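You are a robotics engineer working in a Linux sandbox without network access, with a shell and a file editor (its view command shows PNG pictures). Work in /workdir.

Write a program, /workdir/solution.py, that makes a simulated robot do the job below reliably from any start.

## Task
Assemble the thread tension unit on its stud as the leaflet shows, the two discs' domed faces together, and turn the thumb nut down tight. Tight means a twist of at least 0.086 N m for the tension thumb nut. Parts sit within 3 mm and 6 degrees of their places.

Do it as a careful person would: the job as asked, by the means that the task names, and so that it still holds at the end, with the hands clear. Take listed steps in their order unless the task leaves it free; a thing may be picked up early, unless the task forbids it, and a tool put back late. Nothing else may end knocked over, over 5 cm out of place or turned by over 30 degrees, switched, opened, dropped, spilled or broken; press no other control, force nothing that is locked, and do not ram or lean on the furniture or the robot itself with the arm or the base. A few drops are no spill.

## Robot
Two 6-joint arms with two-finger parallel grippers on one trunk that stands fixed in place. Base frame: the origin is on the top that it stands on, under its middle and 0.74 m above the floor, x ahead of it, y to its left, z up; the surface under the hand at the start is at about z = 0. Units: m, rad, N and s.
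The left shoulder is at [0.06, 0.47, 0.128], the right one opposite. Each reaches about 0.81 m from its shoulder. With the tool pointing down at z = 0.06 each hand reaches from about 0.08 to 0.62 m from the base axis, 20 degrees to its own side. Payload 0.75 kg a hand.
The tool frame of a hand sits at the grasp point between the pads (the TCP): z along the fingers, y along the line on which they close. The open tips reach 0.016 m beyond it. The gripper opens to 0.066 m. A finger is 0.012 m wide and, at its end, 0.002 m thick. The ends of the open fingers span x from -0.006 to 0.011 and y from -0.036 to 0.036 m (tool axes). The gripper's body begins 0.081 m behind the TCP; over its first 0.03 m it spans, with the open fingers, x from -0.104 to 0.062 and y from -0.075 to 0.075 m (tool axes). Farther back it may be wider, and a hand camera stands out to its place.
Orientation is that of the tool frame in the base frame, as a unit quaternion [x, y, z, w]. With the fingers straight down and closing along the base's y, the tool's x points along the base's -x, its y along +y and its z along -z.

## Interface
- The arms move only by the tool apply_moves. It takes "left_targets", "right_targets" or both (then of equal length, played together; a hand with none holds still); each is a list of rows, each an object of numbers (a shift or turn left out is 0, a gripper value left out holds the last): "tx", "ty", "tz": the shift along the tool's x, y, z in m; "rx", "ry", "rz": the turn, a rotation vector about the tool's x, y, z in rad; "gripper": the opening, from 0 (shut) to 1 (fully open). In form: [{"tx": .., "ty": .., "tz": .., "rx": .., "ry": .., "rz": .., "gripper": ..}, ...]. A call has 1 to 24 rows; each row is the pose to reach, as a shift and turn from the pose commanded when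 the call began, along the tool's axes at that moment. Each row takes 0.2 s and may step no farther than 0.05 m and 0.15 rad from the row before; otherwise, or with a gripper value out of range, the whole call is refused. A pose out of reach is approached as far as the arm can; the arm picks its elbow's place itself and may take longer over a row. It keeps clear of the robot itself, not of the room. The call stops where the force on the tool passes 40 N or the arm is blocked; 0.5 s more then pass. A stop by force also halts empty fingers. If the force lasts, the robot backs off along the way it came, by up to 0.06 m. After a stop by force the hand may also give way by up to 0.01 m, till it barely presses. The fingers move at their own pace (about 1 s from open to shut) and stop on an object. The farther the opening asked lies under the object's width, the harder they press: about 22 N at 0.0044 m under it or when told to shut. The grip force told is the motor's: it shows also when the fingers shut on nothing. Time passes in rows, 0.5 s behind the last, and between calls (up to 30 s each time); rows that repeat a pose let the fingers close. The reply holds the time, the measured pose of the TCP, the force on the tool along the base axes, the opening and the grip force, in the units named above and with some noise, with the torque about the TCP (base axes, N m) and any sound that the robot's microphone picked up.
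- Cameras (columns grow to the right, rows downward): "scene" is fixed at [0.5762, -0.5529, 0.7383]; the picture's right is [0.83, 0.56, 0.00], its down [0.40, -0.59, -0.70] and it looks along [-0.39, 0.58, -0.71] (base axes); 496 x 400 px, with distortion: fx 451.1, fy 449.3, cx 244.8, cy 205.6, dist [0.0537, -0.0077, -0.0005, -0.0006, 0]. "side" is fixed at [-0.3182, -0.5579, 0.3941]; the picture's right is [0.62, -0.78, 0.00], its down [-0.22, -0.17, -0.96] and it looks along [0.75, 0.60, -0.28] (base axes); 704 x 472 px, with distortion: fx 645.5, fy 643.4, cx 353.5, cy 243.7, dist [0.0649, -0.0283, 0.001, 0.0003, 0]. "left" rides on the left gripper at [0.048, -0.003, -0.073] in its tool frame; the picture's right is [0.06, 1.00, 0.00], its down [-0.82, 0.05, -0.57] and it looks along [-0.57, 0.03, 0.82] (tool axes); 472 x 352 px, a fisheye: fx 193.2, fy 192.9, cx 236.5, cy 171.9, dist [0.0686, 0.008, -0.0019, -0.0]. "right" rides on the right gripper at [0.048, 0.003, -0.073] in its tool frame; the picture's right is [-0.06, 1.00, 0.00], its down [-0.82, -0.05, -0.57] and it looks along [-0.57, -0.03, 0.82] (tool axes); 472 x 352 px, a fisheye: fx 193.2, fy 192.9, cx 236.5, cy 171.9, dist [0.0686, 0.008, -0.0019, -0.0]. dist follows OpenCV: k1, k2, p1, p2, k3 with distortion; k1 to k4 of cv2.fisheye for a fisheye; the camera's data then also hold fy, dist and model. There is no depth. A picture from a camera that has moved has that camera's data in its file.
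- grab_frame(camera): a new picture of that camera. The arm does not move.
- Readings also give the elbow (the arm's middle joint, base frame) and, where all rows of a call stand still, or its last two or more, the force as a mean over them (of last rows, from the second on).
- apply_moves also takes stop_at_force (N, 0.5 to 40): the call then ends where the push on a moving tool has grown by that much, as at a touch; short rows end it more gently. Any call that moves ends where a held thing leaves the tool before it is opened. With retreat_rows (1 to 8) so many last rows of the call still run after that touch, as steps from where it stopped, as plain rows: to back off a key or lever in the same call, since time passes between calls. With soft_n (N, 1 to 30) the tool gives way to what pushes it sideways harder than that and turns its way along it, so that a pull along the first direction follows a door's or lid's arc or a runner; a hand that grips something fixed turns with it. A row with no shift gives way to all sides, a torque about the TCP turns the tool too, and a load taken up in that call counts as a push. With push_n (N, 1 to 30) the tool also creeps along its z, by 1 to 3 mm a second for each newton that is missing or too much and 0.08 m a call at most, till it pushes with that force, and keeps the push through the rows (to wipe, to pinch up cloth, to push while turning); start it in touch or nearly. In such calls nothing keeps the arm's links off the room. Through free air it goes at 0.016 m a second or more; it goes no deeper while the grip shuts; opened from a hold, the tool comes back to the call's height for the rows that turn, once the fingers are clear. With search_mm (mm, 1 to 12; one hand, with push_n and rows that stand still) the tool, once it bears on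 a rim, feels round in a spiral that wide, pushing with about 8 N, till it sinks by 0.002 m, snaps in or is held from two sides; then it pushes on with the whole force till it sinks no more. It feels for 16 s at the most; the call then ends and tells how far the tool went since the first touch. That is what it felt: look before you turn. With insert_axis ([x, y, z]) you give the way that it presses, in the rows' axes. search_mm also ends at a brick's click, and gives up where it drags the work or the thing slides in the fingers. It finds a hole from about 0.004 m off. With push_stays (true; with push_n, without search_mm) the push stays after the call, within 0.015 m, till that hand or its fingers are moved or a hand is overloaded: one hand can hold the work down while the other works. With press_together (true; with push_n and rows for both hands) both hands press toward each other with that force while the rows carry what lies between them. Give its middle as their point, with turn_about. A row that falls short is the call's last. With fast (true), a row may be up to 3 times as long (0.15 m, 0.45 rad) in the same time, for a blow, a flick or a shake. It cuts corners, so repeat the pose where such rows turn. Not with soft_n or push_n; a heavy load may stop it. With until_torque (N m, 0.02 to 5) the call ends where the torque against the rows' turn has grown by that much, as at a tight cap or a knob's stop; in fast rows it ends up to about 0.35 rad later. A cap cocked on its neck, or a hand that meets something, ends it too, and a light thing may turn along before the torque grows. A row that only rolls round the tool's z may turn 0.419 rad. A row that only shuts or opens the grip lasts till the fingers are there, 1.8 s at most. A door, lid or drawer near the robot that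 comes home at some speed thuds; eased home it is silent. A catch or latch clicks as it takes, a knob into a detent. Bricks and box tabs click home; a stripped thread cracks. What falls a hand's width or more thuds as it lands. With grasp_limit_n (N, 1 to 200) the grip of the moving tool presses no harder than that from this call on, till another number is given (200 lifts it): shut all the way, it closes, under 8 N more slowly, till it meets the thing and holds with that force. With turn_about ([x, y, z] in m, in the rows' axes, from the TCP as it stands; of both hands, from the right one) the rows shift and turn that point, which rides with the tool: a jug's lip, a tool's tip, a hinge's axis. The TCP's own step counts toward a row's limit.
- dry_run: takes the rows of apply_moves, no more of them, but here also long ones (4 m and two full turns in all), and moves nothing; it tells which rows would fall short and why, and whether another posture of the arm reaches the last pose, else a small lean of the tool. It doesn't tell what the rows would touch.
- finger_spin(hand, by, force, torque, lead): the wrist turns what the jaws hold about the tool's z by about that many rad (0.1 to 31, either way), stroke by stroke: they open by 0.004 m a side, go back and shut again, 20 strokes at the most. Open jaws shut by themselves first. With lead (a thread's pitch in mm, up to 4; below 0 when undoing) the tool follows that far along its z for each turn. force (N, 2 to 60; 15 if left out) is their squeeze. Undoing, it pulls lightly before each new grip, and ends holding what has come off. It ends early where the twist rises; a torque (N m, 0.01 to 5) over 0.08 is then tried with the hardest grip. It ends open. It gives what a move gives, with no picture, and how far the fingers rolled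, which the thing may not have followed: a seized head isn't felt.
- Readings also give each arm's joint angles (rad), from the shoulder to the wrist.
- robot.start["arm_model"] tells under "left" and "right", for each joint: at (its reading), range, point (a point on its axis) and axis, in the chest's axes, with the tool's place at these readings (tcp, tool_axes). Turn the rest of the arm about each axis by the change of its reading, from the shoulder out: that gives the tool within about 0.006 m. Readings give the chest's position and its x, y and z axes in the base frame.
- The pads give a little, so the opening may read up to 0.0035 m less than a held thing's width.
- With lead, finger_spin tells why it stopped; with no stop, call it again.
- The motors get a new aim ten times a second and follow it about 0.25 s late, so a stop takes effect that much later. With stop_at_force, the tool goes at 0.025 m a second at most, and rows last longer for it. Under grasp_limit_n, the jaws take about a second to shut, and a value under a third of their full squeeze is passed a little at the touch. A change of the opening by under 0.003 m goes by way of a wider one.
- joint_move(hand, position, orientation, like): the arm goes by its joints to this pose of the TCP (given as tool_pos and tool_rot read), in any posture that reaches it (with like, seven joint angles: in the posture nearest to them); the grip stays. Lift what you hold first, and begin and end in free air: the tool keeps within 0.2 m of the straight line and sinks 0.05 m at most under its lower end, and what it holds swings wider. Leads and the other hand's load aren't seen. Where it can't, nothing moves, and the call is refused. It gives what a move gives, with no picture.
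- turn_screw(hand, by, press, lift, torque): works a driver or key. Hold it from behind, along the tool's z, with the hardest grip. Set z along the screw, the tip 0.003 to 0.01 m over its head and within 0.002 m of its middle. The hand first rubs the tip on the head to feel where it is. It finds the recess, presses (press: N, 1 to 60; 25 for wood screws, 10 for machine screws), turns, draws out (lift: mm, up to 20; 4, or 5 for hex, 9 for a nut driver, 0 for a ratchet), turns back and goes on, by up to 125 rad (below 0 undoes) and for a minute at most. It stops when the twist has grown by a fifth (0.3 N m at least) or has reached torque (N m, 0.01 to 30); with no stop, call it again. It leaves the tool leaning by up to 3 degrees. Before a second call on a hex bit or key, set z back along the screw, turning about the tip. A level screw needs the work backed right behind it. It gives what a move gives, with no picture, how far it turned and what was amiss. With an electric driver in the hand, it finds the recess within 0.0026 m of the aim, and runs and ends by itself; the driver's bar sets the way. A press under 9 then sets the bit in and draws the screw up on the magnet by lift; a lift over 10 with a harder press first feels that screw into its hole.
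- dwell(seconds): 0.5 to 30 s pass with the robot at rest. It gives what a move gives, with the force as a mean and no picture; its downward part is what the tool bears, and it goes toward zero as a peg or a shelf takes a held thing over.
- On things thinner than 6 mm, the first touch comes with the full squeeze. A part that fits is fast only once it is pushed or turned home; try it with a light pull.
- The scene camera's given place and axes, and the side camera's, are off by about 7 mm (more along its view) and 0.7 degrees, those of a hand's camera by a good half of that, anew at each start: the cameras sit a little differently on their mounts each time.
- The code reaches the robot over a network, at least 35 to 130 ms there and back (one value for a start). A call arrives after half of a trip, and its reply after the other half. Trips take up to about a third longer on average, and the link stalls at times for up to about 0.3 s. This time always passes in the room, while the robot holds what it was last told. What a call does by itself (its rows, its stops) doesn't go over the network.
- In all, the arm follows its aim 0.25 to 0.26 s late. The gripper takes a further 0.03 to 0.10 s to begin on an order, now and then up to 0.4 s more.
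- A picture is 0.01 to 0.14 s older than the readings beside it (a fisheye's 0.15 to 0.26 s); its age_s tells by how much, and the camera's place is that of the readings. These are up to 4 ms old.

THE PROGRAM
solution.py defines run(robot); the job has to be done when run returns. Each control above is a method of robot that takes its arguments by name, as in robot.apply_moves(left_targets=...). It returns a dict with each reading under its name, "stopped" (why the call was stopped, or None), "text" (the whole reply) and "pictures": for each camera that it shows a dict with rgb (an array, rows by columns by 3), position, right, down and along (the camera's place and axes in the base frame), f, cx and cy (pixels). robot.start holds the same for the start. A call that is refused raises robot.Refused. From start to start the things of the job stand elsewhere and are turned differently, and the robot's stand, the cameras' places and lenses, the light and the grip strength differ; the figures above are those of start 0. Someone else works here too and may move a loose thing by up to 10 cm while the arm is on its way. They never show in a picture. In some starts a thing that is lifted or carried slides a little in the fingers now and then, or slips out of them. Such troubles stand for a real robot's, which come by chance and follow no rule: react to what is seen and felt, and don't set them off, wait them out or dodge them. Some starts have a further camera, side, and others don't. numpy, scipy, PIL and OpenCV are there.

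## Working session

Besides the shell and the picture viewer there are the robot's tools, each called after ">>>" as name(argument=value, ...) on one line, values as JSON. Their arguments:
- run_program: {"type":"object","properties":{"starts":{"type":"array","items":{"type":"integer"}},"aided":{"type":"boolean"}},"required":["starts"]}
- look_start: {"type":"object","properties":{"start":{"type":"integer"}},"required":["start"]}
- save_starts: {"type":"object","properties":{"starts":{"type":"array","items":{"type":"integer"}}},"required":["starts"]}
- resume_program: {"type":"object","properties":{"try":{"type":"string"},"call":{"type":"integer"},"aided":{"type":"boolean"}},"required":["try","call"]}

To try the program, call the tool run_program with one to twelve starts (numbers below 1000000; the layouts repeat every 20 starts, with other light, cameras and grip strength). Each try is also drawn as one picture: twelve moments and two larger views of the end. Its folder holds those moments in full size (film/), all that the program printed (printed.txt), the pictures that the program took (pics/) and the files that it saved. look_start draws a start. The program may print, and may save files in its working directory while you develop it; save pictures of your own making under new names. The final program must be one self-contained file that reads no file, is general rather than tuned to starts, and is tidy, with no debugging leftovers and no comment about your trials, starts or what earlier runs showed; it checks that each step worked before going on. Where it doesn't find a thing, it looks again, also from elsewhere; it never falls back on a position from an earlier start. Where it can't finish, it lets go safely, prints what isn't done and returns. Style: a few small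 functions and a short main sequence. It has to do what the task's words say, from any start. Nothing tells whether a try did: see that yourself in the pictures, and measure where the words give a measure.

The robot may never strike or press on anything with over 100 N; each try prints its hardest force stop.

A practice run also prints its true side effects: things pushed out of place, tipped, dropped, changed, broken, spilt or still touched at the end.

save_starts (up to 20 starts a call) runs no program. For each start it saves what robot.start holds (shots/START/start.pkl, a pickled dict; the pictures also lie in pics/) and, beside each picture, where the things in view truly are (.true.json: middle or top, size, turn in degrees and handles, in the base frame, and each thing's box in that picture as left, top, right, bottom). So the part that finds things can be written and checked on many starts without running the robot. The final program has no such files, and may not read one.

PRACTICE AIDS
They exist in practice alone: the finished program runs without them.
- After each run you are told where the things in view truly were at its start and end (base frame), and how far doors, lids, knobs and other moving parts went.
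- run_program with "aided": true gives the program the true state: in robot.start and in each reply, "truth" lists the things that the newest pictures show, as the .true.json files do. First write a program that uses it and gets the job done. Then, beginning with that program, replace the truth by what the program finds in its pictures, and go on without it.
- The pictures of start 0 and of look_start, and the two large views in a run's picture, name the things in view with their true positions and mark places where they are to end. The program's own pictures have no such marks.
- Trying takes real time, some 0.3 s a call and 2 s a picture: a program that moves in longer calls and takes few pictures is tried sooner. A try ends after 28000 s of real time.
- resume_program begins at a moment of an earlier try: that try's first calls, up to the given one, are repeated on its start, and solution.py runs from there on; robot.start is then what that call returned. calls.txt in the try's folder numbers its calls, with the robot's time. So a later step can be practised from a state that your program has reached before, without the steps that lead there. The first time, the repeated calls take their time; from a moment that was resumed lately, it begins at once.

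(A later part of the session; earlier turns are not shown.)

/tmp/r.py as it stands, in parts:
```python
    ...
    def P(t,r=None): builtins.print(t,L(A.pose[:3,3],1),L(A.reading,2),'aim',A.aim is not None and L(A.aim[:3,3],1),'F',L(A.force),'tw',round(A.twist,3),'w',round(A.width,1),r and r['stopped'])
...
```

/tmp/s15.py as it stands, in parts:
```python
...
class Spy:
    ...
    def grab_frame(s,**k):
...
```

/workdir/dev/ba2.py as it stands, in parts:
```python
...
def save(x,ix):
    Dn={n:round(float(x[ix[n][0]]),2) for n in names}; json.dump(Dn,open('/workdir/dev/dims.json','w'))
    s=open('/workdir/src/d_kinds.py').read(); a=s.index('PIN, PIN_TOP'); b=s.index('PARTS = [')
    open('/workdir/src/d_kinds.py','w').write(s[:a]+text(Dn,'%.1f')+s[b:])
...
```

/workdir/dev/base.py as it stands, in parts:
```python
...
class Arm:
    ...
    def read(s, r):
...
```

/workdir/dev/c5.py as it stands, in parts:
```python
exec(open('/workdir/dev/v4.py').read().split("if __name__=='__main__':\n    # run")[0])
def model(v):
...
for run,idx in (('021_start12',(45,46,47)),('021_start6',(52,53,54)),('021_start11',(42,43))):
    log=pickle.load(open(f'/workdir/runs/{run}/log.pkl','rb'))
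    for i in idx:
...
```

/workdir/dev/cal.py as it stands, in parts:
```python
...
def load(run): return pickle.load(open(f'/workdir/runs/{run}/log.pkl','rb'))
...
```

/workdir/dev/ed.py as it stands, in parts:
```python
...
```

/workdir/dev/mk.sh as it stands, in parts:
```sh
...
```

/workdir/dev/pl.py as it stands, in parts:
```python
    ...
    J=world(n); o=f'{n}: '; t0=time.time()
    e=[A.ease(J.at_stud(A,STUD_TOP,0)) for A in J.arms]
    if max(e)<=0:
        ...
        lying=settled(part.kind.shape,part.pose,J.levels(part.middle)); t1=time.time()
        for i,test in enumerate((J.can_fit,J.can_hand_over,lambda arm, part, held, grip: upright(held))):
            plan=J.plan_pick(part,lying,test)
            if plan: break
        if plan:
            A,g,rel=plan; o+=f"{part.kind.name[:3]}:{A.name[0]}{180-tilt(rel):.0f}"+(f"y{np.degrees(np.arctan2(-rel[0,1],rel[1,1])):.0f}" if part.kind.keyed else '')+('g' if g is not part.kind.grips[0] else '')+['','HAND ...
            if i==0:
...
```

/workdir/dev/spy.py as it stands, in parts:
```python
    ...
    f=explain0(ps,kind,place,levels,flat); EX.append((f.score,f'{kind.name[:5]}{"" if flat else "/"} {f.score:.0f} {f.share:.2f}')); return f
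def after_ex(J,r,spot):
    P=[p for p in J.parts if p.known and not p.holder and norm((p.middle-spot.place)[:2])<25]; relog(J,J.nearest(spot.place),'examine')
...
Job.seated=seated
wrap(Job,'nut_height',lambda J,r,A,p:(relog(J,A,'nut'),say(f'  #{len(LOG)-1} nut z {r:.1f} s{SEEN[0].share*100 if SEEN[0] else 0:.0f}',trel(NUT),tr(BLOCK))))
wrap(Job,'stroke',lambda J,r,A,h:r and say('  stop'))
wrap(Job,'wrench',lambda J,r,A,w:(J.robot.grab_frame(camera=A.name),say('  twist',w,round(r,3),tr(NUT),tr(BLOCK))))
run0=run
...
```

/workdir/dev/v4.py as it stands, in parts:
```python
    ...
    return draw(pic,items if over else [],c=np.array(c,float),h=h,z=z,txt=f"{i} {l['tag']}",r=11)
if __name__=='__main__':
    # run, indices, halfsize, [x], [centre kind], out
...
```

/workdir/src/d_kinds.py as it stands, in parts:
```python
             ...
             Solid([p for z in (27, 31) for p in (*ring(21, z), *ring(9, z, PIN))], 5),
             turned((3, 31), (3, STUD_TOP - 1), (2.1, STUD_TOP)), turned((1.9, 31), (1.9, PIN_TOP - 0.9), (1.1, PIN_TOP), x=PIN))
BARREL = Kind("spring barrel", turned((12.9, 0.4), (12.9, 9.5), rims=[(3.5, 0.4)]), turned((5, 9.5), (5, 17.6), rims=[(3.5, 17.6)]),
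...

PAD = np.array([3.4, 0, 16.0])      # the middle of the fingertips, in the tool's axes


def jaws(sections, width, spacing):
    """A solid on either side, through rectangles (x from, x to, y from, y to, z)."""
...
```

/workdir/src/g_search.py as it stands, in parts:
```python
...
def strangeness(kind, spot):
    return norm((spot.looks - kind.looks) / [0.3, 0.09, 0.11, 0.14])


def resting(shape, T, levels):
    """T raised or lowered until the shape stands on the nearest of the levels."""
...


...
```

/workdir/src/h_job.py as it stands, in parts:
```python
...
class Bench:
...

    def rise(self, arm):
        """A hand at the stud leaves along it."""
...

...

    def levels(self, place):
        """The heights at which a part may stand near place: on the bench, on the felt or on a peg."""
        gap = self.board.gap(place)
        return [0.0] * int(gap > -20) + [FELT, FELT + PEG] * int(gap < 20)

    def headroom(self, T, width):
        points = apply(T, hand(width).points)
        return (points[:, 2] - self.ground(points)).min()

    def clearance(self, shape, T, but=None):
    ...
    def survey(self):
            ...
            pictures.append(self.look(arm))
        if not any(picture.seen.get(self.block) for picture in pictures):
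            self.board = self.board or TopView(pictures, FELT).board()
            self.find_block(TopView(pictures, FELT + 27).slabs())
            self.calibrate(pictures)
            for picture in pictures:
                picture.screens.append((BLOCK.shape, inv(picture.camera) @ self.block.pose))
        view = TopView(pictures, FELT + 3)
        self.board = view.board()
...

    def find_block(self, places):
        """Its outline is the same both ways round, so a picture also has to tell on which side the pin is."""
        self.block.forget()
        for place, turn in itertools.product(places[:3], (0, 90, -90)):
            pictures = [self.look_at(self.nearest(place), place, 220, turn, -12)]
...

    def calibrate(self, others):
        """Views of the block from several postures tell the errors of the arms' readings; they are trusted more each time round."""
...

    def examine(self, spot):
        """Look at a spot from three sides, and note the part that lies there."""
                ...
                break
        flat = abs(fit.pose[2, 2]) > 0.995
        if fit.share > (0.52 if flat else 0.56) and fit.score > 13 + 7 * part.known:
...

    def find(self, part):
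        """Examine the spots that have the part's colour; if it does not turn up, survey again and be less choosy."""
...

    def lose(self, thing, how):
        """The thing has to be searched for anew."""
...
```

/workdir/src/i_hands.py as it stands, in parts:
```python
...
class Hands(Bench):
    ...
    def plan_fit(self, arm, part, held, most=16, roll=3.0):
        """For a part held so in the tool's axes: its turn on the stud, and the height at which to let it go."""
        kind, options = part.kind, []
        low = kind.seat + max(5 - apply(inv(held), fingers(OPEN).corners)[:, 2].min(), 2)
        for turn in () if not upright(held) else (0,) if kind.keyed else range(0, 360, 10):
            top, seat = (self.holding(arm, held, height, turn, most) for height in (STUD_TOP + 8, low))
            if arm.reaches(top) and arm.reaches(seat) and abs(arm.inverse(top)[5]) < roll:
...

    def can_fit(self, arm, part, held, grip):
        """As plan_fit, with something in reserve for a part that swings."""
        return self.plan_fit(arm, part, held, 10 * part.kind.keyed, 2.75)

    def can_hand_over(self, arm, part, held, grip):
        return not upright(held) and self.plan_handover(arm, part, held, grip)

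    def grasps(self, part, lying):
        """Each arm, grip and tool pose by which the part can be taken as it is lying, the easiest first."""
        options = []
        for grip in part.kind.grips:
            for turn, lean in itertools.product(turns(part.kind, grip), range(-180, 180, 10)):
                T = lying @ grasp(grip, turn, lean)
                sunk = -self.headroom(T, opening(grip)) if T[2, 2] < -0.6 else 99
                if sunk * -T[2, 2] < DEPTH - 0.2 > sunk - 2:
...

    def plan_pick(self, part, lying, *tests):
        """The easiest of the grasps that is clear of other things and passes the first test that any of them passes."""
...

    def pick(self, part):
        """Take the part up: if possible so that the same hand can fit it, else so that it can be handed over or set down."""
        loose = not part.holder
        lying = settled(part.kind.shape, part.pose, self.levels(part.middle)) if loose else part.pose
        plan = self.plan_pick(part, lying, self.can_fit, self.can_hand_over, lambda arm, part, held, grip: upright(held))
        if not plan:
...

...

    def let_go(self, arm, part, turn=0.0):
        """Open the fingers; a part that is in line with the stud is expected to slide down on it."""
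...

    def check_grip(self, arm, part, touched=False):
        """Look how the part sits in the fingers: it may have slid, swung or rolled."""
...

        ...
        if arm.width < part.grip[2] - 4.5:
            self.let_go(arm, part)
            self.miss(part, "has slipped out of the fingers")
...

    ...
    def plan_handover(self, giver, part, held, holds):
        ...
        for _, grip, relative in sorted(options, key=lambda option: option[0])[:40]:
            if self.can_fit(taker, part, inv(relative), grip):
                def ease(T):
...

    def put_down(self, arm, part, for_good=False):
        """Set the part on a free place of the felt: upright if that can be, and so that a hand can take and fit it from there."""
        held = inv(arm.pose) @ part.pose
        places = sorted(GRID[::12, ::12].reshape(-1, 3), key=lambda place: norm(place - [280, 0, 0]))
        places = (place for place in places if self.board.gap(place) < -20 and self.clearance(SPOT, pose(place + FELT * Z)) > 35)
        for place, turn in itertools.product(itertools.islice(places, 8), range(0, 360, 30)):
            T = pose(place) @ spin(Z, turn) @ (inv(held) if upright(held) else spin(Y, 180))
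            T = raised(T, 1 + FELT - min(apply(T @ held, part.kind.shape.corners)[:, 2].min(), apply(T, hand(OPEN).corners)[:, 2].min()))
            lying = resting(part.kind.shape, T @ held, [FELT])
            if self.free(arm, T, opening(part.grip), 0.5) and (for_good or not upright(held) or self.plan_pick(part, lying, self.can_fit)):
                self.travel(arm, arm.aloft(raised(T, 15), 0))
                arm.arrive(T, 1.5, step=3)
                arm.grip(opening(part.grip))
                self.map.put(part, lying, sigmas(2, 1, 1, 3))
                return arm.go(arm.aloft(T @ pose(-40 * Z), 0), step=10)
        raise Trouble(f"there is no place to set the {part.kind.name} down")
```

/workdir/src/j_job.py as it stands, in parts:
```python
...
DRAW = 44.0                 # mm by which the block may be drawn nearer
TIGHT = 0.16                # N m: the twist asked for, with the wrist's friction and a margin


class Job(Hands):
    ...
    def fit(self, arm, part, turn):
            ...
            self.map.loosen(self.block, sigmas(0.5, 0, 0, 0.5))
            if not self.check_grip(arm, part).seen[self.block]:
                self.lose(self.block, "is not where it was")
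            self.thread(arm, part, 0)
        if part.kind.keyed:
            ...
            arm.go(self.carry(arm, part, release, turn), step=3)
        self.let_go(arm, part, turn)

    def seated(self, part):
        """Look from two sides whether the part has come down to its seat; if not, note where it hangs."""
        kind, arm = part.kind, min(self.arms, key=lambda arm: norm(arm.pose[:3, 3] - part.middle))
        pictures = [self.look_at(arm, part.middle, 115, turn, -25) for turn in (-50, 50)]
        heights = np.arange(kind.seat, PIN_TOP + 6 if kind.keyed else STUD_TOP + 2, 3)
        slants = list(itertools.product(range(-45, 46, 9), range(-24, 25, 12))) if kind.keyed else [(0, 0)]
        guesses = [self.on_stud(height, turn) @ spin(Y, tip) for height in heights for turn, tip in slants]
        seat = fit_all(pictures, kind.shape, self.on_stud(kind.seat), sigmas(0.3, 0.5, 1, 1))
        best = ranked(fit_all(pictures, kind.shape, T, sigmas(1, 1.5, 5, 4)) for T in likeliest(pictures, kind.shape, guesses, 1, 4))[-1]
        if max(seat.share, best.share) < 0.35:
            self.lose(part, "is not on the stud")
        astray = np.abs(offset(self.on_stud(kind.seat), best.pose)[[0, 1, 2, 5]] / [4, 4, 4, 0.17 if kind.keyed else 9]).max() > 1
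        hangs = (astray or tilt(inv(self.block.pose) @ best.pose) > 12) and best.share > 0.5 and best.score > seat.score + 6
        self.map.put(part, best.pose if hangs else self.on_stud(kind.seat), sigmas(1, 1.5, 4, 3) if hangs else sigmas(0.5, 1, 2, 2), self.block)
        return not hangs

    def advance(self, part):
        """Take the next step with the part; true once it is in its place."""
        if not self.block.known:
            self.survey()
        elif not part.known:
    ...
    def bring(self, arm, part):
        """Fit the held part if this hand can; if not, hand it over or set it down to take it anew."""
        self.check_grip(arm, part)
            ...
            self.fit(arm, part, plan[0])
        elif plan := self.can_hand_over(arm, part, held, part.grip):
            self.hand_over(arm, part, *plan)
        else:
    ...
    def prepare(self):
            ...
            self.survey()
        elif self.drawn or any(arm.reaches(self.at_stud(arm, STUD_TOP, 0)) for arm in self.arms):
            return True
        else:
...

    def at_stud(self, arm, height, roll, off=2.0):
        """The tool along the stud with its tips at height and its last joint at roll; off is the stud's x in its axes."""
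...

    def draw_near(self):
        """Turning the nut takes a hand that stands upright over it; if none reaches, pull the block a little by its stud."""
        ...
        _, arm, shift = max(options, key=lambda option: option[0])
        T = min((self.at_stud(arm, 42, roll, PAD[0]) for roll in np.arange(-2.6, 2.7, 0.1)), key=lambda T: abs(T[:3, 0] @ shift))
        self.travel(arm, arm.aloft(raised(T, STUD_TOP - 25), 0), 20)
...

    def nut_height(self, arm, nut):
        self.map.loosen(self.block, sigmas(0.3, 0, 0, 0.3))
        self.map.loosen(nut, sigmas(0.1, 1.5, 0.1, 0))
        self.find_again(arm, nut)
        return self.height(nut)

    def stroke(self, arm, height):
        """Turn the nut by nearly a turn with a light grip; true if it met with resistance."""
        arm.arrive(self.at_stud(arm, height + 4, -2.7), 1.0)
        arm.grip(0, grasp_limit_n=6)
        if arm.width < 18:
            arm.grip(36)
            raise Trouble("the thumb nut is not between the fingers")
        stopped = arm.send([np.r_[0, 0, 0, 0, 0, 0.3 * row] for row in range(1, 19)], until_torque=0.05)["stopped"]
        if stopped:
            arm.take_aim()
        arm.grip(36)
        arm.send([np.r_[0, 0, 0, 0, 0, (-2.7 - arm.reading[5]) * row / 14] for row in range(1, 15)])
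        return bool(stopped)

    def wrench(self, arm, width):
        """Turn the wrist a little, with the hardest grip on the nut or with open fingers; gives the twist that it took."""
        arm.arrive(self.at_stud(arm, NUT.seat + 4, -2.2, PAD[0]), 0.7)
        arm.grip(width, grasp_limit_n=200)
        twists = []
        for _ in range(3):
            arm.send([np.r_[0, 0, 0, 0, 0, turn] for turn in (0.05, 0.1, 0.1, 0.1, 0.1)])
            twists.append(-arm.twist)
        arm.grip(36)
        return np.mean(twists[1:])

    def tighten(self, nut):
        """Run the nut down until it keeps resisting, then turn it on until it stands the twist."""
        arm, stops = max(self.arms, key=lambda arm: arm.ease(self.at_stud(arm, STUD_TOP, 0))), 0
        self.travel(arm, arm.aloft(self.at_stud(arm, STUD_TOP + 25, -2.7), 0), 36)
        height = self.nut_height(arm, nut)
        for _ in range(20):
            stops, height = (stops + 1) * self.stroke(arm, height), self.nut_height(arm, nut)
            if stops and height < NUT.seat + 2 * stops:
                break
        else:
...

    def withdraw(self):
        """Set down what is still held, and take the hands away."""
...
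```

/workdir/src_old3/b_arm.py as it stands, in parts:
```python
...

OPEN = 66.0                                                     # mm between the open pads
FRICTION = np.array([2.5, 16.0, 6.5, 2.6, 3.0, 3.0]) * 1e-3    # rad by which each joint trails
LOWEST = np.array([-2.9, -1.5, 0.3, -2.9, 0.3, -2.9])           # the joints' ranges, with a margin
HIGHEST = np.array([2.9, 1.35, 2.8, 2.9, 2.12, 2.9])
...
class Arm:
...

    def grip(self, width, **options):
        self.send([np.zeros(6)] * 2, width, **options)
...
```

```bash
cd /workdir; cat > dev/s1.py <<'E'
exec(open('/workdir/dev/v4.py').read().split("if __name__")[0])
for run in sys.argv[1:]:
    log=pickle.load(open(f'/workdir/runs/{run}/log.pkl','rb')); o=''; seen=set()
    for i,l in enumerate(log):
        if l['tag'].startswith('seat ') and l['tag'] not in seen:
            seen.add(l['tag']); k=KN[l['tag'][5:]]; B=l['things']['block'][0]
            ps=[pic_of(dict(log[j],things=l['things'])) for j in (i-1,i)]
            def test(k):
                T=B@pose(Z*k.seat); f=fit_all(ps,k.shape,T,sigmas(.3,.5,1,1))
                s=k.shape.solids[0]; r=0.72*s.corners[:,1].max(); P=ring(r,20); 
                while True:
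                    out=s.gap(P)>0
                    if not out.any() or P[:,2].min()<-1: break
                    P[out,2]-=.2
                t=[]
                for p in ps:
                    U=inv(p.camera)@T; Q=apply(U,P); ok=p.shows(p.project(Q))
                    for sh,pl in p.screens:
                        if sh is not k.shape: ok&=~sh.hides(inv(pl)[:3,3],apply(inv(pl),Q),.3)
                    t+=list(p.tints(p.colours(p.project(Q[ok])))) if ok.any() else []
                t=np.median(t,0) if t else np.zeros(3)
                return f"{f.score:.0f}/{f.share*100:.0f} {t[0]:.1f},{t[1]:.2f},{t[2]:.2f}"
            o+=f"{k.name[:5]} {test(k)} | "+(f"no {PARTS[PARTS.index(k)+1].name[:5]} {test(PARTS[PARTS.index(k)+1])}" if k is not NUT else '')+'\n'
    print(run); print(o)
E
python3 dev/s1.py 023_start1 023_start3 023_start15 > /tmp/a.txt & python3 dev/s1.py 023_start2 023_start10 023_start18 > /tmp/b.txt; wait; paste /tmp/a.txt /tmp/b.txt | column -t -s$'\t'
```

```text
bash: column: command not found
```

```bash
cd /workdir; cat /tmp/a.txt /tmp/b.txt | grep -v "^0\|^$" | sort -s -k1,2 | cut -c1-100
```

```text
beehi 12/58 -1.1,-0.15,0.16 | no stop  8/56 -0.6,-0.22,-0.14
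beehi 13/60 -1.3,-0.10,0.13 | no stop  -0/40 -0.3,-0.02,-0.02
beehi 14/61 -1.1,-0.13,0.13 | no stop  1/41 -0.6,-0.20,-0.15
beehi 16/64 -1.1,-0.10,0.11 | no stop  3/44 -0.4,-0.09,-0.09
beehi 21/71 -1.2,-0.13,0.12 | no stop  0/40 -0.5,-0.11,-0.12
beehi 22/72 -1.1,-0.13,0.13 | no stop  3/46 -0.3,-0.15,-0.07
check 19/62 -0.9,0.04,-0.09 | no threa -18/27 -0.4,0.02,-0.08
check 23/65 -1.2,0.03,-0.11 | no threa -22/25 -0.3,0.01,-0.07
check 28/73 -0.9,0.04,-0.09 | no threa -17/29 -0.5,0.01,-0.07
check 31/76 -1.3,0.05,-0.12 | no threa -11/32 -0.4,0.01,-0.06
check 32/78 -1.3,0.08,-0.13 | no threa -10/34 -0.4,0.01,-0.06
check 34/82 -1.1,0.06,-0.10 | no threa -9/33 -0.5,0.02,-0.08
lower 0/0 -0.4,0.06,-0.14 | no upper -0/40 -0.4,0.05,-0.11
lower 0/0 -0.3,0.06,-0.12 | no upper 10/49 -0.3,0.05,-0.11
lower 0/0 -0.3,0.07,-0.13 | no upper -5/35 -0.4,0.06,-0.12
lower 0/0 -0.5,0.05,-0.11 | no upper 4/43 -0.4,0.04,-0.12
lower 0/0 -0.5,0.06,-0.13 | no upper 3/42 -0.5,0.05,-0.13
lower 0/0 -0.7,0.07,-0.15 | no upper 0/40 -0.6,0.07,-0.17
numbe 41/71 -0.0,0.03,-0.12 | no thumb -17/20 -0.0,0.04,-0.17
numbe 49/78 0.1,0.04,-0.12 | no thumb -17/20 0.0,0.04,-0.14
numbe 52/77 0.6,0.02,-0.11 | no thumb -18/19 0.0,0.02,-0.25
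numbe 52/82 0.2,0.03,-0.10 | no thumb -21/14 -0.0,0.02,-0.10
numbe 58/84 0.3,0.02,-0.10 | no thumb -19/20 0.0,-0.23,-0.24
numbe 62/85 0.3,0.03,-0.11 | no thumb -17/19 -0.0,-0.24,-0.25
relea 17/68 -0.6,0.54,-0.68 | no beehi -4/29 -0.4,0.11,-0.29
relea 19/76 -0.6,0.56,-0.69 | no beehi -3/32 -0.4,0.03,-0.27
relea 25/76 -0.5,0.53,-0.68 | no beehi 0/41 -0.5,0.18,-0.36
relea 26/77 -0.7,0.56,-0.71 | no beehi -2/35 -0.5,0.21,-0.32
relea 28/77 -0.8,0.55,-0.71 | no beehi -2/34 -0.8,0.38,-0.43
relea 29/80 -0.4,0.52,-0.68 | no beehi 0/40 -0.2,0.16,-0.31
sprin 20/63 -1.4,0.09,-0.16 | no check -9/27 -1.4,0.12,-0.25
sprin 25/66 -1.0,0.05,-0.11 | no check -5/32 -1.4,0.06,-0.20
sprin 27/69 -1.4,0.06,-0.12 | no check -4/33 -1.3,0.05,-0.18
sprin 28/70 -1.2,0.05,-0.11 | no check -6/32 -1.6,0.06,-0.22
sprin 29/71 -0.8,0.05,-0.11 | no check -4/34 -1.3,0.06,-0.21
sprin 39/81 -1.2,0.07,-0.16 | no check -4/32 -1.1,0.14,-0.22
stop  12/62 -1.6,0.03,-0.06 | no numbe -18/26 -0.2,-0.26,-0.26
stop  14/65 -1.8,0.03,-0.13 | no numbe -32/14 -0.0,-0.12,-0.25
stop  14/65 -1.6,0.03,-0.08 | no numbe -22/23 -0.1,0.03,-0.27
stop  14/66 -1.9,0.04,-0.09 | no numbe -27/20 -0.0,-0.21,-0.27
stop  18/71 -1.6,0.02,-0.07 | no numbe -19/26 -0.2,-0.27,-0.26
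stop  19/74 -1.4,0.03,-0.07 | no numbe -23/22 -0.0,-0.27,-0.26
threa 26/59 -0.8,0.26,-0.85 | no lower 0/0 -0.8,0.25,-0.78
threa 41/72 -0.5,0.24,-0.74 | no lower 0/0 -0.5,0.24,-0.73
threa 44/75 -0.5,0.22,-0.71 | no lower 0/0 -0.5,0.22,-0.71
threa 45/75 -0.4,0.23,-0.74 | no lower 0/0 -0.5,0.23,-0.72
threa 46/75 -0.5,0.21,-0.72 | no lower 0/0 -0.6,0.21,-0.72
threa 63/86 -0.5,0.25,-0.76 | no lower 0/0 -0.5,0.25,-0.77
thumb 18/55 -0.5,0.22,-0.73 | 
thumb 31/66 -0.5,0.24,-0.77 | 
thumb 31/67 -0.6,0.23,-0.81 | 
thumb 36/70 -0.9,0.25,-0.84 | 
thumb 37/71 -0.5,0.24,-0.75 | 
thumb 40/73 -0.5,0.23,-0.74 | 
upper 44/77 -1.1,0.06,-0.15 | no relea -3/35 -1.2,0.06,-0.16
upper 58/86 -1.0,0.07,-0.12 | no relea -4/33 -1.1,0.06,-0.13
upper 61/86 -1.0,0.06,-0.12 | no relea -3/35 -1.0,0.06,-0.12
upper 65/90 -1.1,0.06,-0.11 | no relea -3/35 -1.1,0.05,-0.11
upper 68/93 -1.0,0.05,-0.11 | no relea -2/37 -1.1,0.05,-0.11
upper 68/93 -1.0,0.06,-0.11 | no relea -0/40 -1.1,0.06,-0.11
```

```bash
cd /workdir; cat > dev/fb.py <<'E'
exec(open('/workdir/dev/v4.py').read().split("if __name__")[0])
for run in sys.argv[1:]:
    log=pickle.load(open(f'/workdir/runs/{run}/log.pkl','rb'))
    for i,l in enumerate(log):
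        if l['tag'].startswith('find_block'):
            t=[t for t in l['truth'] if truekind(t) is BLOCK]
            if not t: print(run,i,'block not in view',l['tool'][:3,3].round()); continue
            T=truepose(t[0]); p=pic_of(dict(l,things={}))
            f0=fit_all([p],BLOCK.shape,T,sigmas(14,8,4,3))
            f=[fit_all([p],BLOCK.shape,f0.pose@spin(Z,u),sigmas(2,4,2,1)) for u in (0,180)]
            print(run,i,l['tool'][:3,3].round(),[f'{a.score:.0f} {a.share:.2f}' for a in f])
E
python3 dev/fb.py 023_start15 023_start1 023_start2 023_start3 023_start6 023_start10 023_start17 023_start18
```

```text
023_start15 14 [404. -14. 188.] ['300 0.89', '199 0.73']
023_start15 184 [ 85. 400. 189.] ['150 0.66', '140 0.63']
023_start15 185 [ 98. 392. 187.] ['0 0.00', '0 0.00']
023_start15 186 [ 77. 385. 188.] ['63 0.89', '64 0.89']
023_start15 187 [  81. -401.  189.] ['95 0.58', '79 0.55']
023_start15 188 [  74. -387.  189.] ['106 0.94', '106 0.94']
023_start15 189 [  95. -394.  190.] ['0 0.00', '0 0.00']
023_start15 204 [402.  30. 190.] ['107 0.58', '70 0.52']
023_start15 205 [396.  58. 179.] ['213 0.71', '182 0.65']
023_start1 14 [322.  46. 190.] ['357 0.92', '283 0.83']
023_start2 14 [253.  29. 188.] ['187 0.71', '150 0.65']
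023_start3 14 [399.  61. 187.] ['257 0.82', '232 0.78']
023_start3 15 [391.  92. 178.] ['338 0.86', '275 0.78']
023_start6 14 [416. -15. 187.] ['254 0.81', '186 0.70']
023_start10 14 [225.  51. 188.] ['345 0.90', '271 0.79']
023_start17 14 [341. -43. 184.] ['378 0.94', '286 0.81']
023_start18 14 [ 173. -203.  189.] ['263 0.82', '231 0.77']
```

```bash
cd /workdir; cat > /tmp/e2.py <<'E'
exec(open('/workdir/dev/ed.py').read())
sub('b_arm.py','''    def grip(self, width''','''    def roll(self, **options):
        """Roll by nearly half a turn about the middle of the fingertips; the wrist makes the small circle that this takes."""
        q, turns = self.inverse(self.aim), 0.14 * np.arange(23)
        circle = np.c_[np.sin(q[5] + turns) / np.sin(q[4]), np.cos(q[5] + turns)] * PAD[0] / (self.links[2] + PAD[2])
        swings = np.c_[np.zeros((23, 3)), circle[0] - circle, turns]
        return self.send([offset(self.aim, self.forward(q + swing)) for swing in swings[1:]], **options)

    def grip(self, width''')
sub('b_arm.py','''OPEN = 66.0                                                     # mm between the open pads
''','''OPEN = 66.0                                                     # mm between the open pads
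PAD = np.array([3.4, 0, 16.0])                                  # the middle of the fingertips, in the tool's axes
''')
sub('d_kinds.py','''PAD = np.array([3.4, 0, 16.0])      # the middle of the fingertips, in the tool's axes


''','')
sub('h_job.py','''    def rise(self, arm):''','''    def at_stud(self, arm, height, roll=0.0):
        """The tool along the stud, with its tips at height and its last joint at roll."""
        T = self.on_stud(height) @ spin(Y, 180) @ pose(-PAD[2] * Z)
        return T @ spin(Z, np.degrees(roll - arm.inverse(T)[5])) @ pose(-PAD[0] * X)

    def comfort(self, arm):
        """Above zero if the arm's hand can stand upright over the stud."""
        return arm.ease(self.at_stud(arm, STUD_TOP))

    def rise(self, arm):''')
between('h_job.py','    def levels(self','    def headroom','''    def levels(self, place):
        """The heights at which a part may stand near place: on the block, or on the bench, the felt or a peg."""
        x, y, _ = apply(inv(self.block.pose), place)
        if BLOCK.shape.solids[0].gap(np.array([x, y, 9])) < 0:
            return [apply(self.block.pose, (x, y, z))[2] for z in (27, 31)]
        gap = self.board.gap(place)
        return [0.0] * int(gap > -20) + [FELT, FELT + PEG] * int(gap < 20)

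''')
sub('h_job.py','''    def headroom(self, T, width):
        points = apply(T, hand(width).points)
        return (points[:, 2] - self.ground(points)).min()
''','''    def headroom(self, T, width, floor=0.0):
        points = apply(T, hand(width).points)
        return (points[:, 2] - np.maximum(self.ground(points), floor)).min()
''')
sub('h_job.py','''        if not any(picture.seen.get(self.block) for picture in pictures):
            self.board = self.board or TopView(pictures, FELT).board()
            self.find_block(TopView(pictures, FELT + 27).slabs())
            self.calibrate(pictures)
            for picture in pictures:
                picture.screens.append((BLOCK.shape, inv(picture.camera) @ self.block.pose))
''','''        if self.block.known:
            self.check_block(*pictures)
        else:
            self.board = self.board or TopView(pictures, FELT).board()
            self.find_block(TopView(pictures, FELT + 27).slabs())
            self.calibrate(pictures)
            for picture in pictures:
                picture.screens.append((BLOCK.shape, inv(picture.camera) @ self.block.pose))
''')
sub('h_job.py','''        self.block.forget()
        for place, turn in''','''        for place, turn in''')
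sub('h_job.py','''    def calibrate(self''','''    def check_block(self, *pictures):
        if not any(picture.seen.get(self.block) for picture in pictures):
            self.lose(self.block, "is not where it was")

    def calibrate(self''')
between('h_job.py','    def examine(self','''        flat = abs(fit.pose''','''    def examine(self, spot, wanted):
        """Look at a spot from three sides, and note the part that lies there: the wanted one, or one of the spot's colour."""
        arm, levels, found = self.nearest(spot.place), self.levels(spot.place), []
        pictures = [self.look_at(arm, spot.place, 125, *view) for view in ((0, -15), (100, -25), (-100, -25))]
        loose = sorted((part for part in self.parts if not part.holder), key=lambda part: (part is not wanted, strangeness(part.kind, spot)))
        for flat, parts in ((True, loose[:5]), (False, loose[:3])):
            found += [(explain(pictures, part.kind, spot.place, levels, flat), part) for part in parts]
            fit, part = max(found, key=lambda pair: pair[0].score * np.exp(-(strangeness(pair[1].kind, spot) / 5.5) ** 2 - 0.2 * pair[1].known))
            if fit.share > 0.6:
                break
''')
between('h_job.py','    def find(self','    def lose(','''    def candidates(self, kind):
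        """The spots that have the colour of this kind; after another survey, less likely ones and the block's top; then all."""
        def unlike(spot):
            return strangeness(kind, spot) + 2 * any(norm((spot.place - place)[:2]) < 20 for place in self.vacant)
        for survey, limit in enumerate((4, 5, 99)):
            if survey:
                self.survey()
            self.unexamined.sort(key=unlike)
            while self.unexamined and unlike(self.unexamined[0]) < limit:
                yield self.unexamined.pop(0)
            if survey == 1:
                yield from (Spot(place, kind.looks) for place in apply(self.block.pose, ring(30, 30, count=8)))

    def find(self, part):
        """Examine one spot after the other until the part turns up; the last place to look is on the stud."""
        for spot in self.candidates(part.kind):
            self.examine(spot, part)
            if part.known:
                return
        self.expect_on_stud(part)

    def expect_on_stud(self, part):
        self.map.put(part, self.on_stud(part.kind.seat), sigmas(0.5, 1, 2, 2), self.block)

''')
sub('h_job.py','enumerate((4, 5, 99))','enumerate((3, 5, 99))')
sub('g_search.py','norm((spot.looks - kind.looks) /','norm(np.subtract(spot.looks, kind.looks) /')
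# hands
sub('i_hands.py','''        kind, options = part.kind, []
        low =''','''        kind, options = part.kind, []
        if not upright(held) or kind.keyed and self.comfort(arm) < min(self.comfort(self.other(arm)), 0):
            return None
        low =''')
sub('i_hands.py','for turn in () if not upright(held) else (0,) if kind.keyed','for turn in (0,) if kind.keyed')
sub('i_hands.py','''        options = []
        for grip in part.kind.grips:
            for turn, lean in itertools.product(turns(part.kind, grip), range(-180''','''        options, floor = [], self.levels(part.middle)[0]
        for grip in part.kind.grips:
            for turn, lean in itertools.product(turns(part.kind, grip), range(-180''')
sub('i_hands.py','-self.headroom(T, opening(grip)) if','-self.headroom(T, opening(grip), floor) if')
sub('i_hands.py','self.levels(part.middle)[0]','self.levels(lying[:3, 3])[0]')
between('i_hands.py','    def plan_pick(','    def pick(','''    def plan_pick(self, part, lying, tests, margins=(2, -2)):
        """The easiest of the grasps that is clear of other things and passes the first test that any of them passes."""
        grasps = self.grasps(part, lying)
        for margin, test in itertools.product(margins, tests):
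            failed = set()
            for arm, grip, T in grasps:
                held = inv(T) @ lying
                alike = arm, grip, *held[:3, 0 if part.kind.keyed else 2].round(2), held[0, 2].round(2)
                if alike not in failed and all(self.clearance(hand(opening(grip)), T @ pose(-back * Z), part) > margin for back in (0, 30)):
                    if test(arm, part, held, grip):
                        return arm, grip, inv(held)
                    failed.add(alike)
        return None

''')
sub('i_hands.py','''self.plan_pick(part, lying, self.can_fit, self.can_hand_over, lambda arm, part, held, grip: upright(held))''','''self.plan_pick(part, lying, [self.can_fit, self.can_hand_over, lambda arm, part, held, grip: held[2, 2] < 0.1])''')
between('i_hands.py','    def let_go(','    def check_grip','''    def let_go(self, arm, part):
        """Open the fingers; a part that is in line with the stud is expected to slide down on it."""
        arm.grip(wide(part))
        if self.block.known and norm(offset(self.block.pose, part.pose)[:2]) < 15:
            self.expect_on_stud(part)
            self.map.loosen(self.block, sigmas(0.7, 0, 0, 0.7))
            self.rise(arm)
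        else:
            part.forget()

''')
between('i_hands.py','    def put_down(',None,'''    def put_down(self, arm, part, for_good=False):
        """Set the part on a free place of the felt: upright if that can be, and so that a hand can take and fit it from there."""
        held, shape = inv(arm.pose) @ part.pose, part.kind.shape
        steep = spin(unit(np.cross(held[2, :3], -Z)), max(angle(held[2, :3], -Z) - 45, 0)) @ inv(held)
        places = sorted(GRID[::12, ::12].reshape(-1, 3), key=lambda place: norm(place - [280, 0, 0]))
        places = (place for place in places if self.board.gap(place) < -20 and self.clearance(SPOT, pose(place + FELT * Z)) > 35)
        for place, turn in itertools.product(itertools.islice(places, 8), range(0, 360, 30)):
            T = pose(place) @ spin(Z, turn) @ steep
            T = raised(T, 1 + FELT - min(apply(T @ held, shape.corners)[:, 2].min(), apply(T, hand(OPEN).corners)[:, 2].min()))
            lying = resting(shape, aimed(T @ held, Z * np.sign((T @ held)[2, 2])), [FELT])
            if self.free(arm, T, opening(part.grip), 0.5) and (for_good or lying[2, 2] < 0 or self.plan_pick(part, lying, [self.can_fit], [2])):
                self.travel(arm, arm.aloft(raised(T, 15), 0))
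                arm.arrive(T, 1.5, step=3)
                arm.grip(opening(part.grip))
                self.map.put(part, lying, sigmas(2 + norm(offset(T @ held, lying)[:3]) / 2, 1, 1, 3))
                return arm.go(arm.aloft(T @ pose(-40 * Z), 0), step=10)
        raise Trouble(f"there is no place to set the {part.kind.name} down")
''')
# job
sub('j_job.py','''            if not self.check_grip(arm, part).seen[self.block]:
                self.lose(self.block, "is not where it was")
''','''            self.check_block(self.check_grip(arm, part))
''')
sub('j_job.py','self.let_go(arm, part, turn)','self.let_go(arm, part)')
between('j_job.py','    def seated(self','    def advance(','''    def seated(self, part):
        """Look from two sides whether the part has come down to its seat; if not, note where it hangs."""
        kind, arm = part.kind, min(self.arms, key=lambda arm: norm(arm.pose[:3, 3] - part.middle))
        pictures = [self.look_at(arm, part.middle, 115, turn, -25) for turn in (-50, 50)]
        self.check_block(*pictures)
        heights = np.arange(kind.seat, PIN_TOP + 6 if kind.keyed else STUD_TOP + 2, 3)
        slants = list(itertools.product(range(-45, 46, 9), range(-24, 25, 12))) if kind.keyed else [(0, 0)]
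        guesses = [self.on_stud(height, turn) @ spin(Y, tip) for height in heights for turn, tip in slants]
        seat = fit_all(pictures, kind.shape, self.on_stud(kind.seat), sigmas(0.3, 0.5, 1, 1))
        best = ranked(fit_all(pictures, kind.shape, T, sigmas(1, 1.5, 5, 4)) for T in likeliest(pictures, kind.shape, guesses, 1, 4))[-1]
        astray = np.abs(offset(self.on_stud(kind.seat), best.pose) / [4, 4, 4, 0.2, 0.2, 0.17 if kind.keyed else 9]).max() > 1
        if astray and best.share > 0.5 and best.score > max(seat.score, 6) + 6:
            self.map.put(part, best.pose, sigmas(1, 1.5, 4, 3), self.block)
            return False
        self.expect_on_stud(part)
        if not (has_colour(pictures, part) if kind is LOWER_DISC else seat.share > 0.45):     # the guard has the disc's outline
            self.lose(part, "is not on the stud")
        return True

''')
sub('g_search.py','''def resting(''','''def has_colour(pictures, part):
    points = apply(part.pose, ring(0.7 * part.kind.radius, part.kind.middle[2]))
    tints = [picture.tints(picture.colours(picture.project(apply(inv(picture.camera), points)))) for picture in pictures]
    return norm((np.median(tints, (0, 1)) - part.kind.looks[:3])[1:]) < 0.3


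def resting(''')
sub('j_job.py','any(arm.reaches(self.at_stud(arm, STUD_TOP, 0)) for arm in self.arms)','max(map(self.comfort, self.arms)) > 0')
between('j_job.py','    def at_stud(','    def draw_near','')
sub('j_job.py','self.at_stud(arm, STUD_TOP, 0))\n        shifts','self.at_stud(arm, STUD_TOP))\n        shifts')
sub('j_job.py','self.at_stud(arm, 42, roll, PAD[0])','self.at_stud(arm, 42, roll)')
between('j_job.py','    def nut_height(self','    def withdraw(','''    def nut_height(self, arm, nut):
        self.map.loosen(self.block, sigmas(0.5, 0, 0, 0.5))
        self.map.loosen(nut, sigmas(0.1, 1, 0.1, 0))
        picture = self.look(arm)
        self.check_block(picture)
        self.map.see(picture, nut)
        return self.height(nut)

    def grip_nut(self, arm, height, force):
        arm.arrive(self.at_stud(arm, height + 4, -1.5), 1.0)
        arm.grip(0, grasp_limit_n=force)
        if arm.width < 18:
            arm.grip(LOOSE)
            raise Trouble("the thumb nut is not between the fingers")

    def stroke(self, arm, height):
        """Turn the nut by half a turn with a light grip; true if it met with resistance."""
        self.grip_nut(arm, height, 6)
        stopped = arm.roll(until_torque=0.05)["stopped"]
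        if stopped:
            arm.take_aim()
        arm.grip(LOOSE)
        arm.send([np.r_[0, 0, 0, 0, 0, (-1.5 - arm.reading[5]) * row / 9] for row in range(1, 10)])
        return bool(stopped)

    def wrench(self, arm):
        """Turn the nut a little with the hardest grip; gives the twist that it stood."""
        self.grip_nut(arm, NUT.seat, 200)
        twists = []
        for _ in range(3):
            arm.send([np.r_[0, 0, 0, 0, 0, turn] for turn in (0.05, 0.1, 0.1, 0.1, 0.1)])
            twists.append(-arm.twist)
        arm.grip(LOOSE)
        return np.mean(twists[1:])

    def tighten(self, nut):
        """Run the nut down until it resists, then turn it on until it has twice stood the twist."""
        arm, resists, firm = max(self.arms, key=self.comfort), False, 0
        self.travel(arm, arm.aloft(self.at_stud(arm, STUD_TOP + 25, -1.5), 0), LOOSE)
        for _ in range(40):
            height = self.nut_height(arm, nut)
            if resists and height < NUT.seat + 4:
                twist = self.wrench(arm)
                resists, firm = twist > TIGHT / 2, firm + (twist > TIGHT)
                if firm == 2:
                    return True
            else:
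                resists = self.stroke(arm, height)
        raise Trouble("the thumb nut does not come tight")

''')
sub('j_job.py','''TIGHT = 0.16                # N m: the twist asked for, with the wrist's friction and a margin
''','''TIGHT = 0.13                # N m: the twist asked for, with the wrist's friction and a margin
LOOSE = 54.0                # mm: an opening at which the fingers turn freely about the nut
''')
E
python3 /tmp/e2.py && python3 - <<'E'
s=open('/workdir/dev/spy.py').read()
s=s.replace("""wrap(Job,'wrench',lambda J,r,A,w:(J.robot.grab_frame(camera=A.name),say('  twist',w,round(r,3),tr(NUT),tr(BLOCK))))""","""wrap(Job,'wrench',lambda J,r,A:say('  twist',round(r,3)))""")
s=s.replace("def after_ex(J,r,spot):","def after_ex(J,r,spot,w):")
s=s.replace("trel(NUT),tr(BLOCK))))","trel(NUT),'y%.0f'%TRUTH[NUT]['yaw'],tr(BLOCK))))")
open('/workdir/dev/spy.py','w').write(s)
s=open('/workdir/dev/pl.py').read()
s=s.replace("J.plan_pick(part,lying,test)","J.plan_pick(part,lying,[test],[2])").replace("STUD_TOP,0))","STUD_TOP))")
open('/workdir/dev/pl.py','w').write(s)
E
dev/mk.sh; python3 - <<'E'
exec(open('/workdir/dev/pl.py').read().split("if __name__")[0])
J=world(15); A=J.arms[1]; J=world(12); A=J.arms[0]
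A.aim=J.at_stud(A,100,-1.5)
def send(steps,**k):
    last=np.eye(4)
    for d in steps[::3]+steps[-1:]: print(apply(nudged(A.aim,d),PAD)-apply(A.aim,PAD),d)
    print(max(norm(offset(nudged(np.eye(4),a),nudged(np.eye(4),b))[3:]) for a,b in zip(steps,steps[1:])))
A.send=send; A.roll()
E
(python3 dev/pl.py 0 1 2 3 4 5 6 7 8 9 & python3 dev/pl.py 10 11 12 13 14 15 16 17 18 19; wait) | sort -n | cut -c1-90
```

```text
[ 0. -0.  0.] [ 0.03 -0.44 -0.    0.   -0.    0.14]
[ 0. -0.  0.] [ 0.48 -1.67 -0.01  0.01 -0.    0.56]
[ 0. -0.  0.] [ 1.39 -2.61 -0.02  0.02 -0.    0.98]
[ 0. -0.  0.] [ 2.61 -3.1  -0.04  0.02 -0.    1.4 ]
[ 0. -0.  0.] [ 3.91 -3.06 -0.06  0.03 -0.    1.82]
[-0. -0.  0.] [ 5.09 -2.48 -0.08  0.04 -0.    2.24]
[-0. -0.  0.] [ 5.93 -1.47 -0.09  0.04 -0.    2.66]
[-0. -0.  0.] [ 6.29 -0.21 -0.1   0.05 -0.    3.07]
[-0. -0.  0.] [ 6.29 -0.21 -0.1   0.05 -0.    3.07]
0.13999975871277268
0: spr:l10+4 che:l0y180PUT thr:r30y-0+4 low:l10+9 upp:l10+7 rel:r0+8 bee:r0+5 sto:r0+8 num
1: spr:l0+4 che:l0y180+4 thr:l20y180g+10 low:l0+9 upp:l0+6 rel:r0+8 bee:r0+5 sto:r0+8 num:
2: spr:l0+4 che:l0y150+4 thr:l10y0/t4+2 low:l0+9 upp:l0+6 rel:r0+8 bee:r0+5 sto:r0+8 num:r
3: spr:l0+4 che:l0y180+4 thr:l10y0+2 low:l0+9 upp:l0+6 rel:r20+9 bee:l0+5 sto:r20+9 num:r2
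4: spr:l0+4 che:l0y180+4 thr:l0y0/t6+4 low:l0+9 upp:l0+6 rel:r10+8 bee:r10+5 sto:r10+8 num
5: DRAG spr:l0+4 che:l0y180+4 thr:l0y-0/t6+4 low:l0+9 upp:l0+6 rel:r20+9 bee:l180HAND sto:
6: DRAG spr:r130HAND che:l0y180+4 thr:l0y0/t6+4 low:l0+9 upp:l0+6 rel:r20+9 bee:l0+5 sto:r
7: spr:l0+4 che:l0y180+4 thr:l0y0+4 low:l0+9 upp:l0+6 rel:r0+8 bee:r0+5 sto:r0+8 num:r0+4 
8: spr:l0+4 che:l0y180+4 thr:l0y0+4 low:l0+9 upp:l0+6 rel:r0+8 bee:r0+5 sto:r0+8 num:r0+4 
9: spr:l0+4 che:l0y180+4 thr:l0y0+4 low:l0+9 upp:l0+6 rel:r10+8 bee:r10+5 sto:r10+8 num:r1
10: spr:r0+4 che:l0y180+4 thr:l0y0+4 low:l0+9 upp:l0+6 rel:r0+8 bee:r0+5 sto:r0+8 num:r0+4
11: spr:l40+29 che:l0y180PUT thr:r10y0+4 low:l40+16 upp:l40+9 rel:r0+8 bee:r0+5 sto:r0+8 n
12: spr:l0+4 che:l0y180+4 thr:l0y-0+4 low:l0+9 upp:l0+6 rel:r0+8 bee:r0+5 sto:r0+8 num:r0+
13: spr:r0+4 che:l0y180PUT thr:l50y0gHAND low:l10+9 upp:l10+7 rel:r0+8 bee:r0+5 sto:r0+8 n
14: spr:l0+4 che:l0y150+4 thr:l0y0/t4+4 low:l0+9 upp:l0+6 rel:r20+9 bee:r20+5 sto:r20+9 nu
15: DRAG spr:l0+4 che:l0y180+4 thr:l40y-0+4 low:l0+9 upp:l0+6 rel:r10+8 bee:r10+5 sto:r10+
16: spr:l0+4 che:l0y180+4 thr:l0y-0+4 low:l0+9 upp:l0+6 rel:r0+8 bee:l0+5 sto:r0+8 num:r0+
17: spr:l10+4 che:l0y180PUT thr:l10y-0PUT low:l10+9 upp:l10+7 rel:r0+8 bee:r0+5 sto:r0+8 n
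18: spr:l30+4 che:l0y180PUT thr:r30y180+4 low:l30+11 upp:l30+8 rel:r0+8 bee:r0+5 sto:r0+8 
19: spr:r0+2 che:l0y180+4 thr:l20y-0+4 low:l0+9 upp:l0+6 rel:r0+8 bee:r0+5 sto:r0+8 num:r0
```

```bash
cd /workdir; cat > /tmp/e3.py <<'E'
exec(open('/workdir/dev/ed.py').read())
between('i_hands.py','    def can_fit(self','    def grasps(','''    def can_fit(self, arm, part, held, grip):
        """As plan_fit, for the best grip, and with something in reserve for a part that swings."""
        return grip is part.kind.grips[0] and self.plan_fit(arm, part, held, 10 * part.kind.keyed, 2.75)

    def can_set_upright(self, arm, part, held, grip):
        return held[2, 2] < -0.3

''')
sub('i_hands.py','''[self.can_fit, self.can_hand_over, lambda arm, part, held, grip: held[2, 2] < 0.1]''','''[self.can_fit, self.can_set_upright, self.plan_handover]''')
sub('i_hands.py','if self.can_fit(taker, part, inv(relative), grip):','if self.plan_fit(taker, part, inv(relative)) or part.kind.keyed:')
sub('i_hands.py','''"""Take the part up: if possible so that the same hand can fit it, else so that it can be handed over or set down."""''','''"""Take the part up: if possible so that the same hand can fit it, else so that it can be set down or handed over."""''')
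sub('j_job.py','''        """Fit the held part if this hand can; if not, hand it over or set it down to take it anew."""''','''        """Fit the held part if this hand can; if not, set it down to take it anew, or turn it over by way of the other hand."""''')
sub('j_job.py','''        elif plan := self.can_hand_over(arm, part, held, part.grip):
''','''        elif not self.can_set_upright(arm, part, held, part.grip) and (plan := self.plan_handover(arm, part, held, part.grip)):
''')
E
python3 /tmp/e3.py; sed -i 's/(J.can_fit,J.can_hand_over,lambda arm, part, held, grip: upright(held))/(J.can_fit,J.can_set_upright,J.plan_handover)/; s/\[.., *.HAND.,.PUT.\]/["","PUT","HAND"]/' dev/pl.py; sed -i "s/\['','HAND','PUT'\]/['','PUT','HAND']/" dev/pl.py; dev/mk.sh; (python3 dev/pl.py 1 5 6 & python3 dev/pl.py 13 17 18; wait) | sort -n | cut -c1-120; sed -n '/def plan_handover/,/return None/p' src/i_hands.py
```

```text
1: spr:l0+4 che:l0y180+4 thr:l20y180+5 low:l0+9 upp:l0+6 rel:r0+8 bee:r0+5 sto:r0+8 num:r0+4 thu:r0+2 
5: DRAG spr:l0+4 che:l0y180+4 thr:l0y-0/t6+4 low:l0+9 upp:l0+6 rel:r20+9 bee:l180HAND sto:r20+9 num:r20+4 thu:r20+4 
6: DRAG spr:r130HAND che:l0y180+4 thr:l0y0/t6+4 low:l0+9 upp:l0+6 rel:r20+9 bee:l0+5 sto:r20+9 num:r20+4 thu:l0+3 
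13: spr:r0+4 che:l0y180PUT thr:l0y-0PUT low:l10+9 upp:l10+7 rel:r0+8 bee:r0+5 sto:r0+8 num:r0+4 thu:r0+2 
17: spr:l10+4 che:l0y180PUT thr:l10y-0PUT low:l10+9 upp:l10+7 rel:r0+8 bee:r0+5 sto:r0+8 num:r0+4 thu:r0+3 
18: spr:l30+4 che:l0y180PUT thr:r30y180+4 low:l30+11 upp:l30+8 rel:r0+8 bee:r0+5 sto:r0+8 num:r0+4 thu:r0+2 
    def plan_handover(self, giver, part, held, holds):
        """Where the giver holds the part out, and the grip and the grasp by which the other hand can take it and fit it."""
        taker, meetings, options = self.other(giver), self.meetings(giver), []
        for grip in part.kind.grips:
            for turn, lean in itertools.product(turns(part.kind, grip), (0, 15, -15, 30, -30)):
                T = held @ grasp(grip, turn, lean)
                gap = min(hand(holds[2]).gap(hand(width), T) for width in (grip[2], opening(grip))) if T[2, 2] < 0.5 else 0
                if gap > 2:
                    options.append((abs(lean) / 10 - min(gap, 6) - inv(T)[0, 2] + 3 * hidden(part.kind, grip, turn), grip, grasp(grip, turn, lean)))
        for _, grip, relative in sorted(options, key=lambda option: option[0])[:40]:
            if self.plan_fit(taker, part, inv(relative)) or part.kind.keyed:
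                def ease(T):
                    taking = T @ held @ relative
                    return min(giver.ease(T), taker.ease(taking), taker.ease(taking @ pose(-110 * Z)) + 0.1, -taking[1, 2] * taker.side)
                best = max(meetings, key=ease)
                if ease(best) > 0.2:
                    return best, grip, relative
        return None
```

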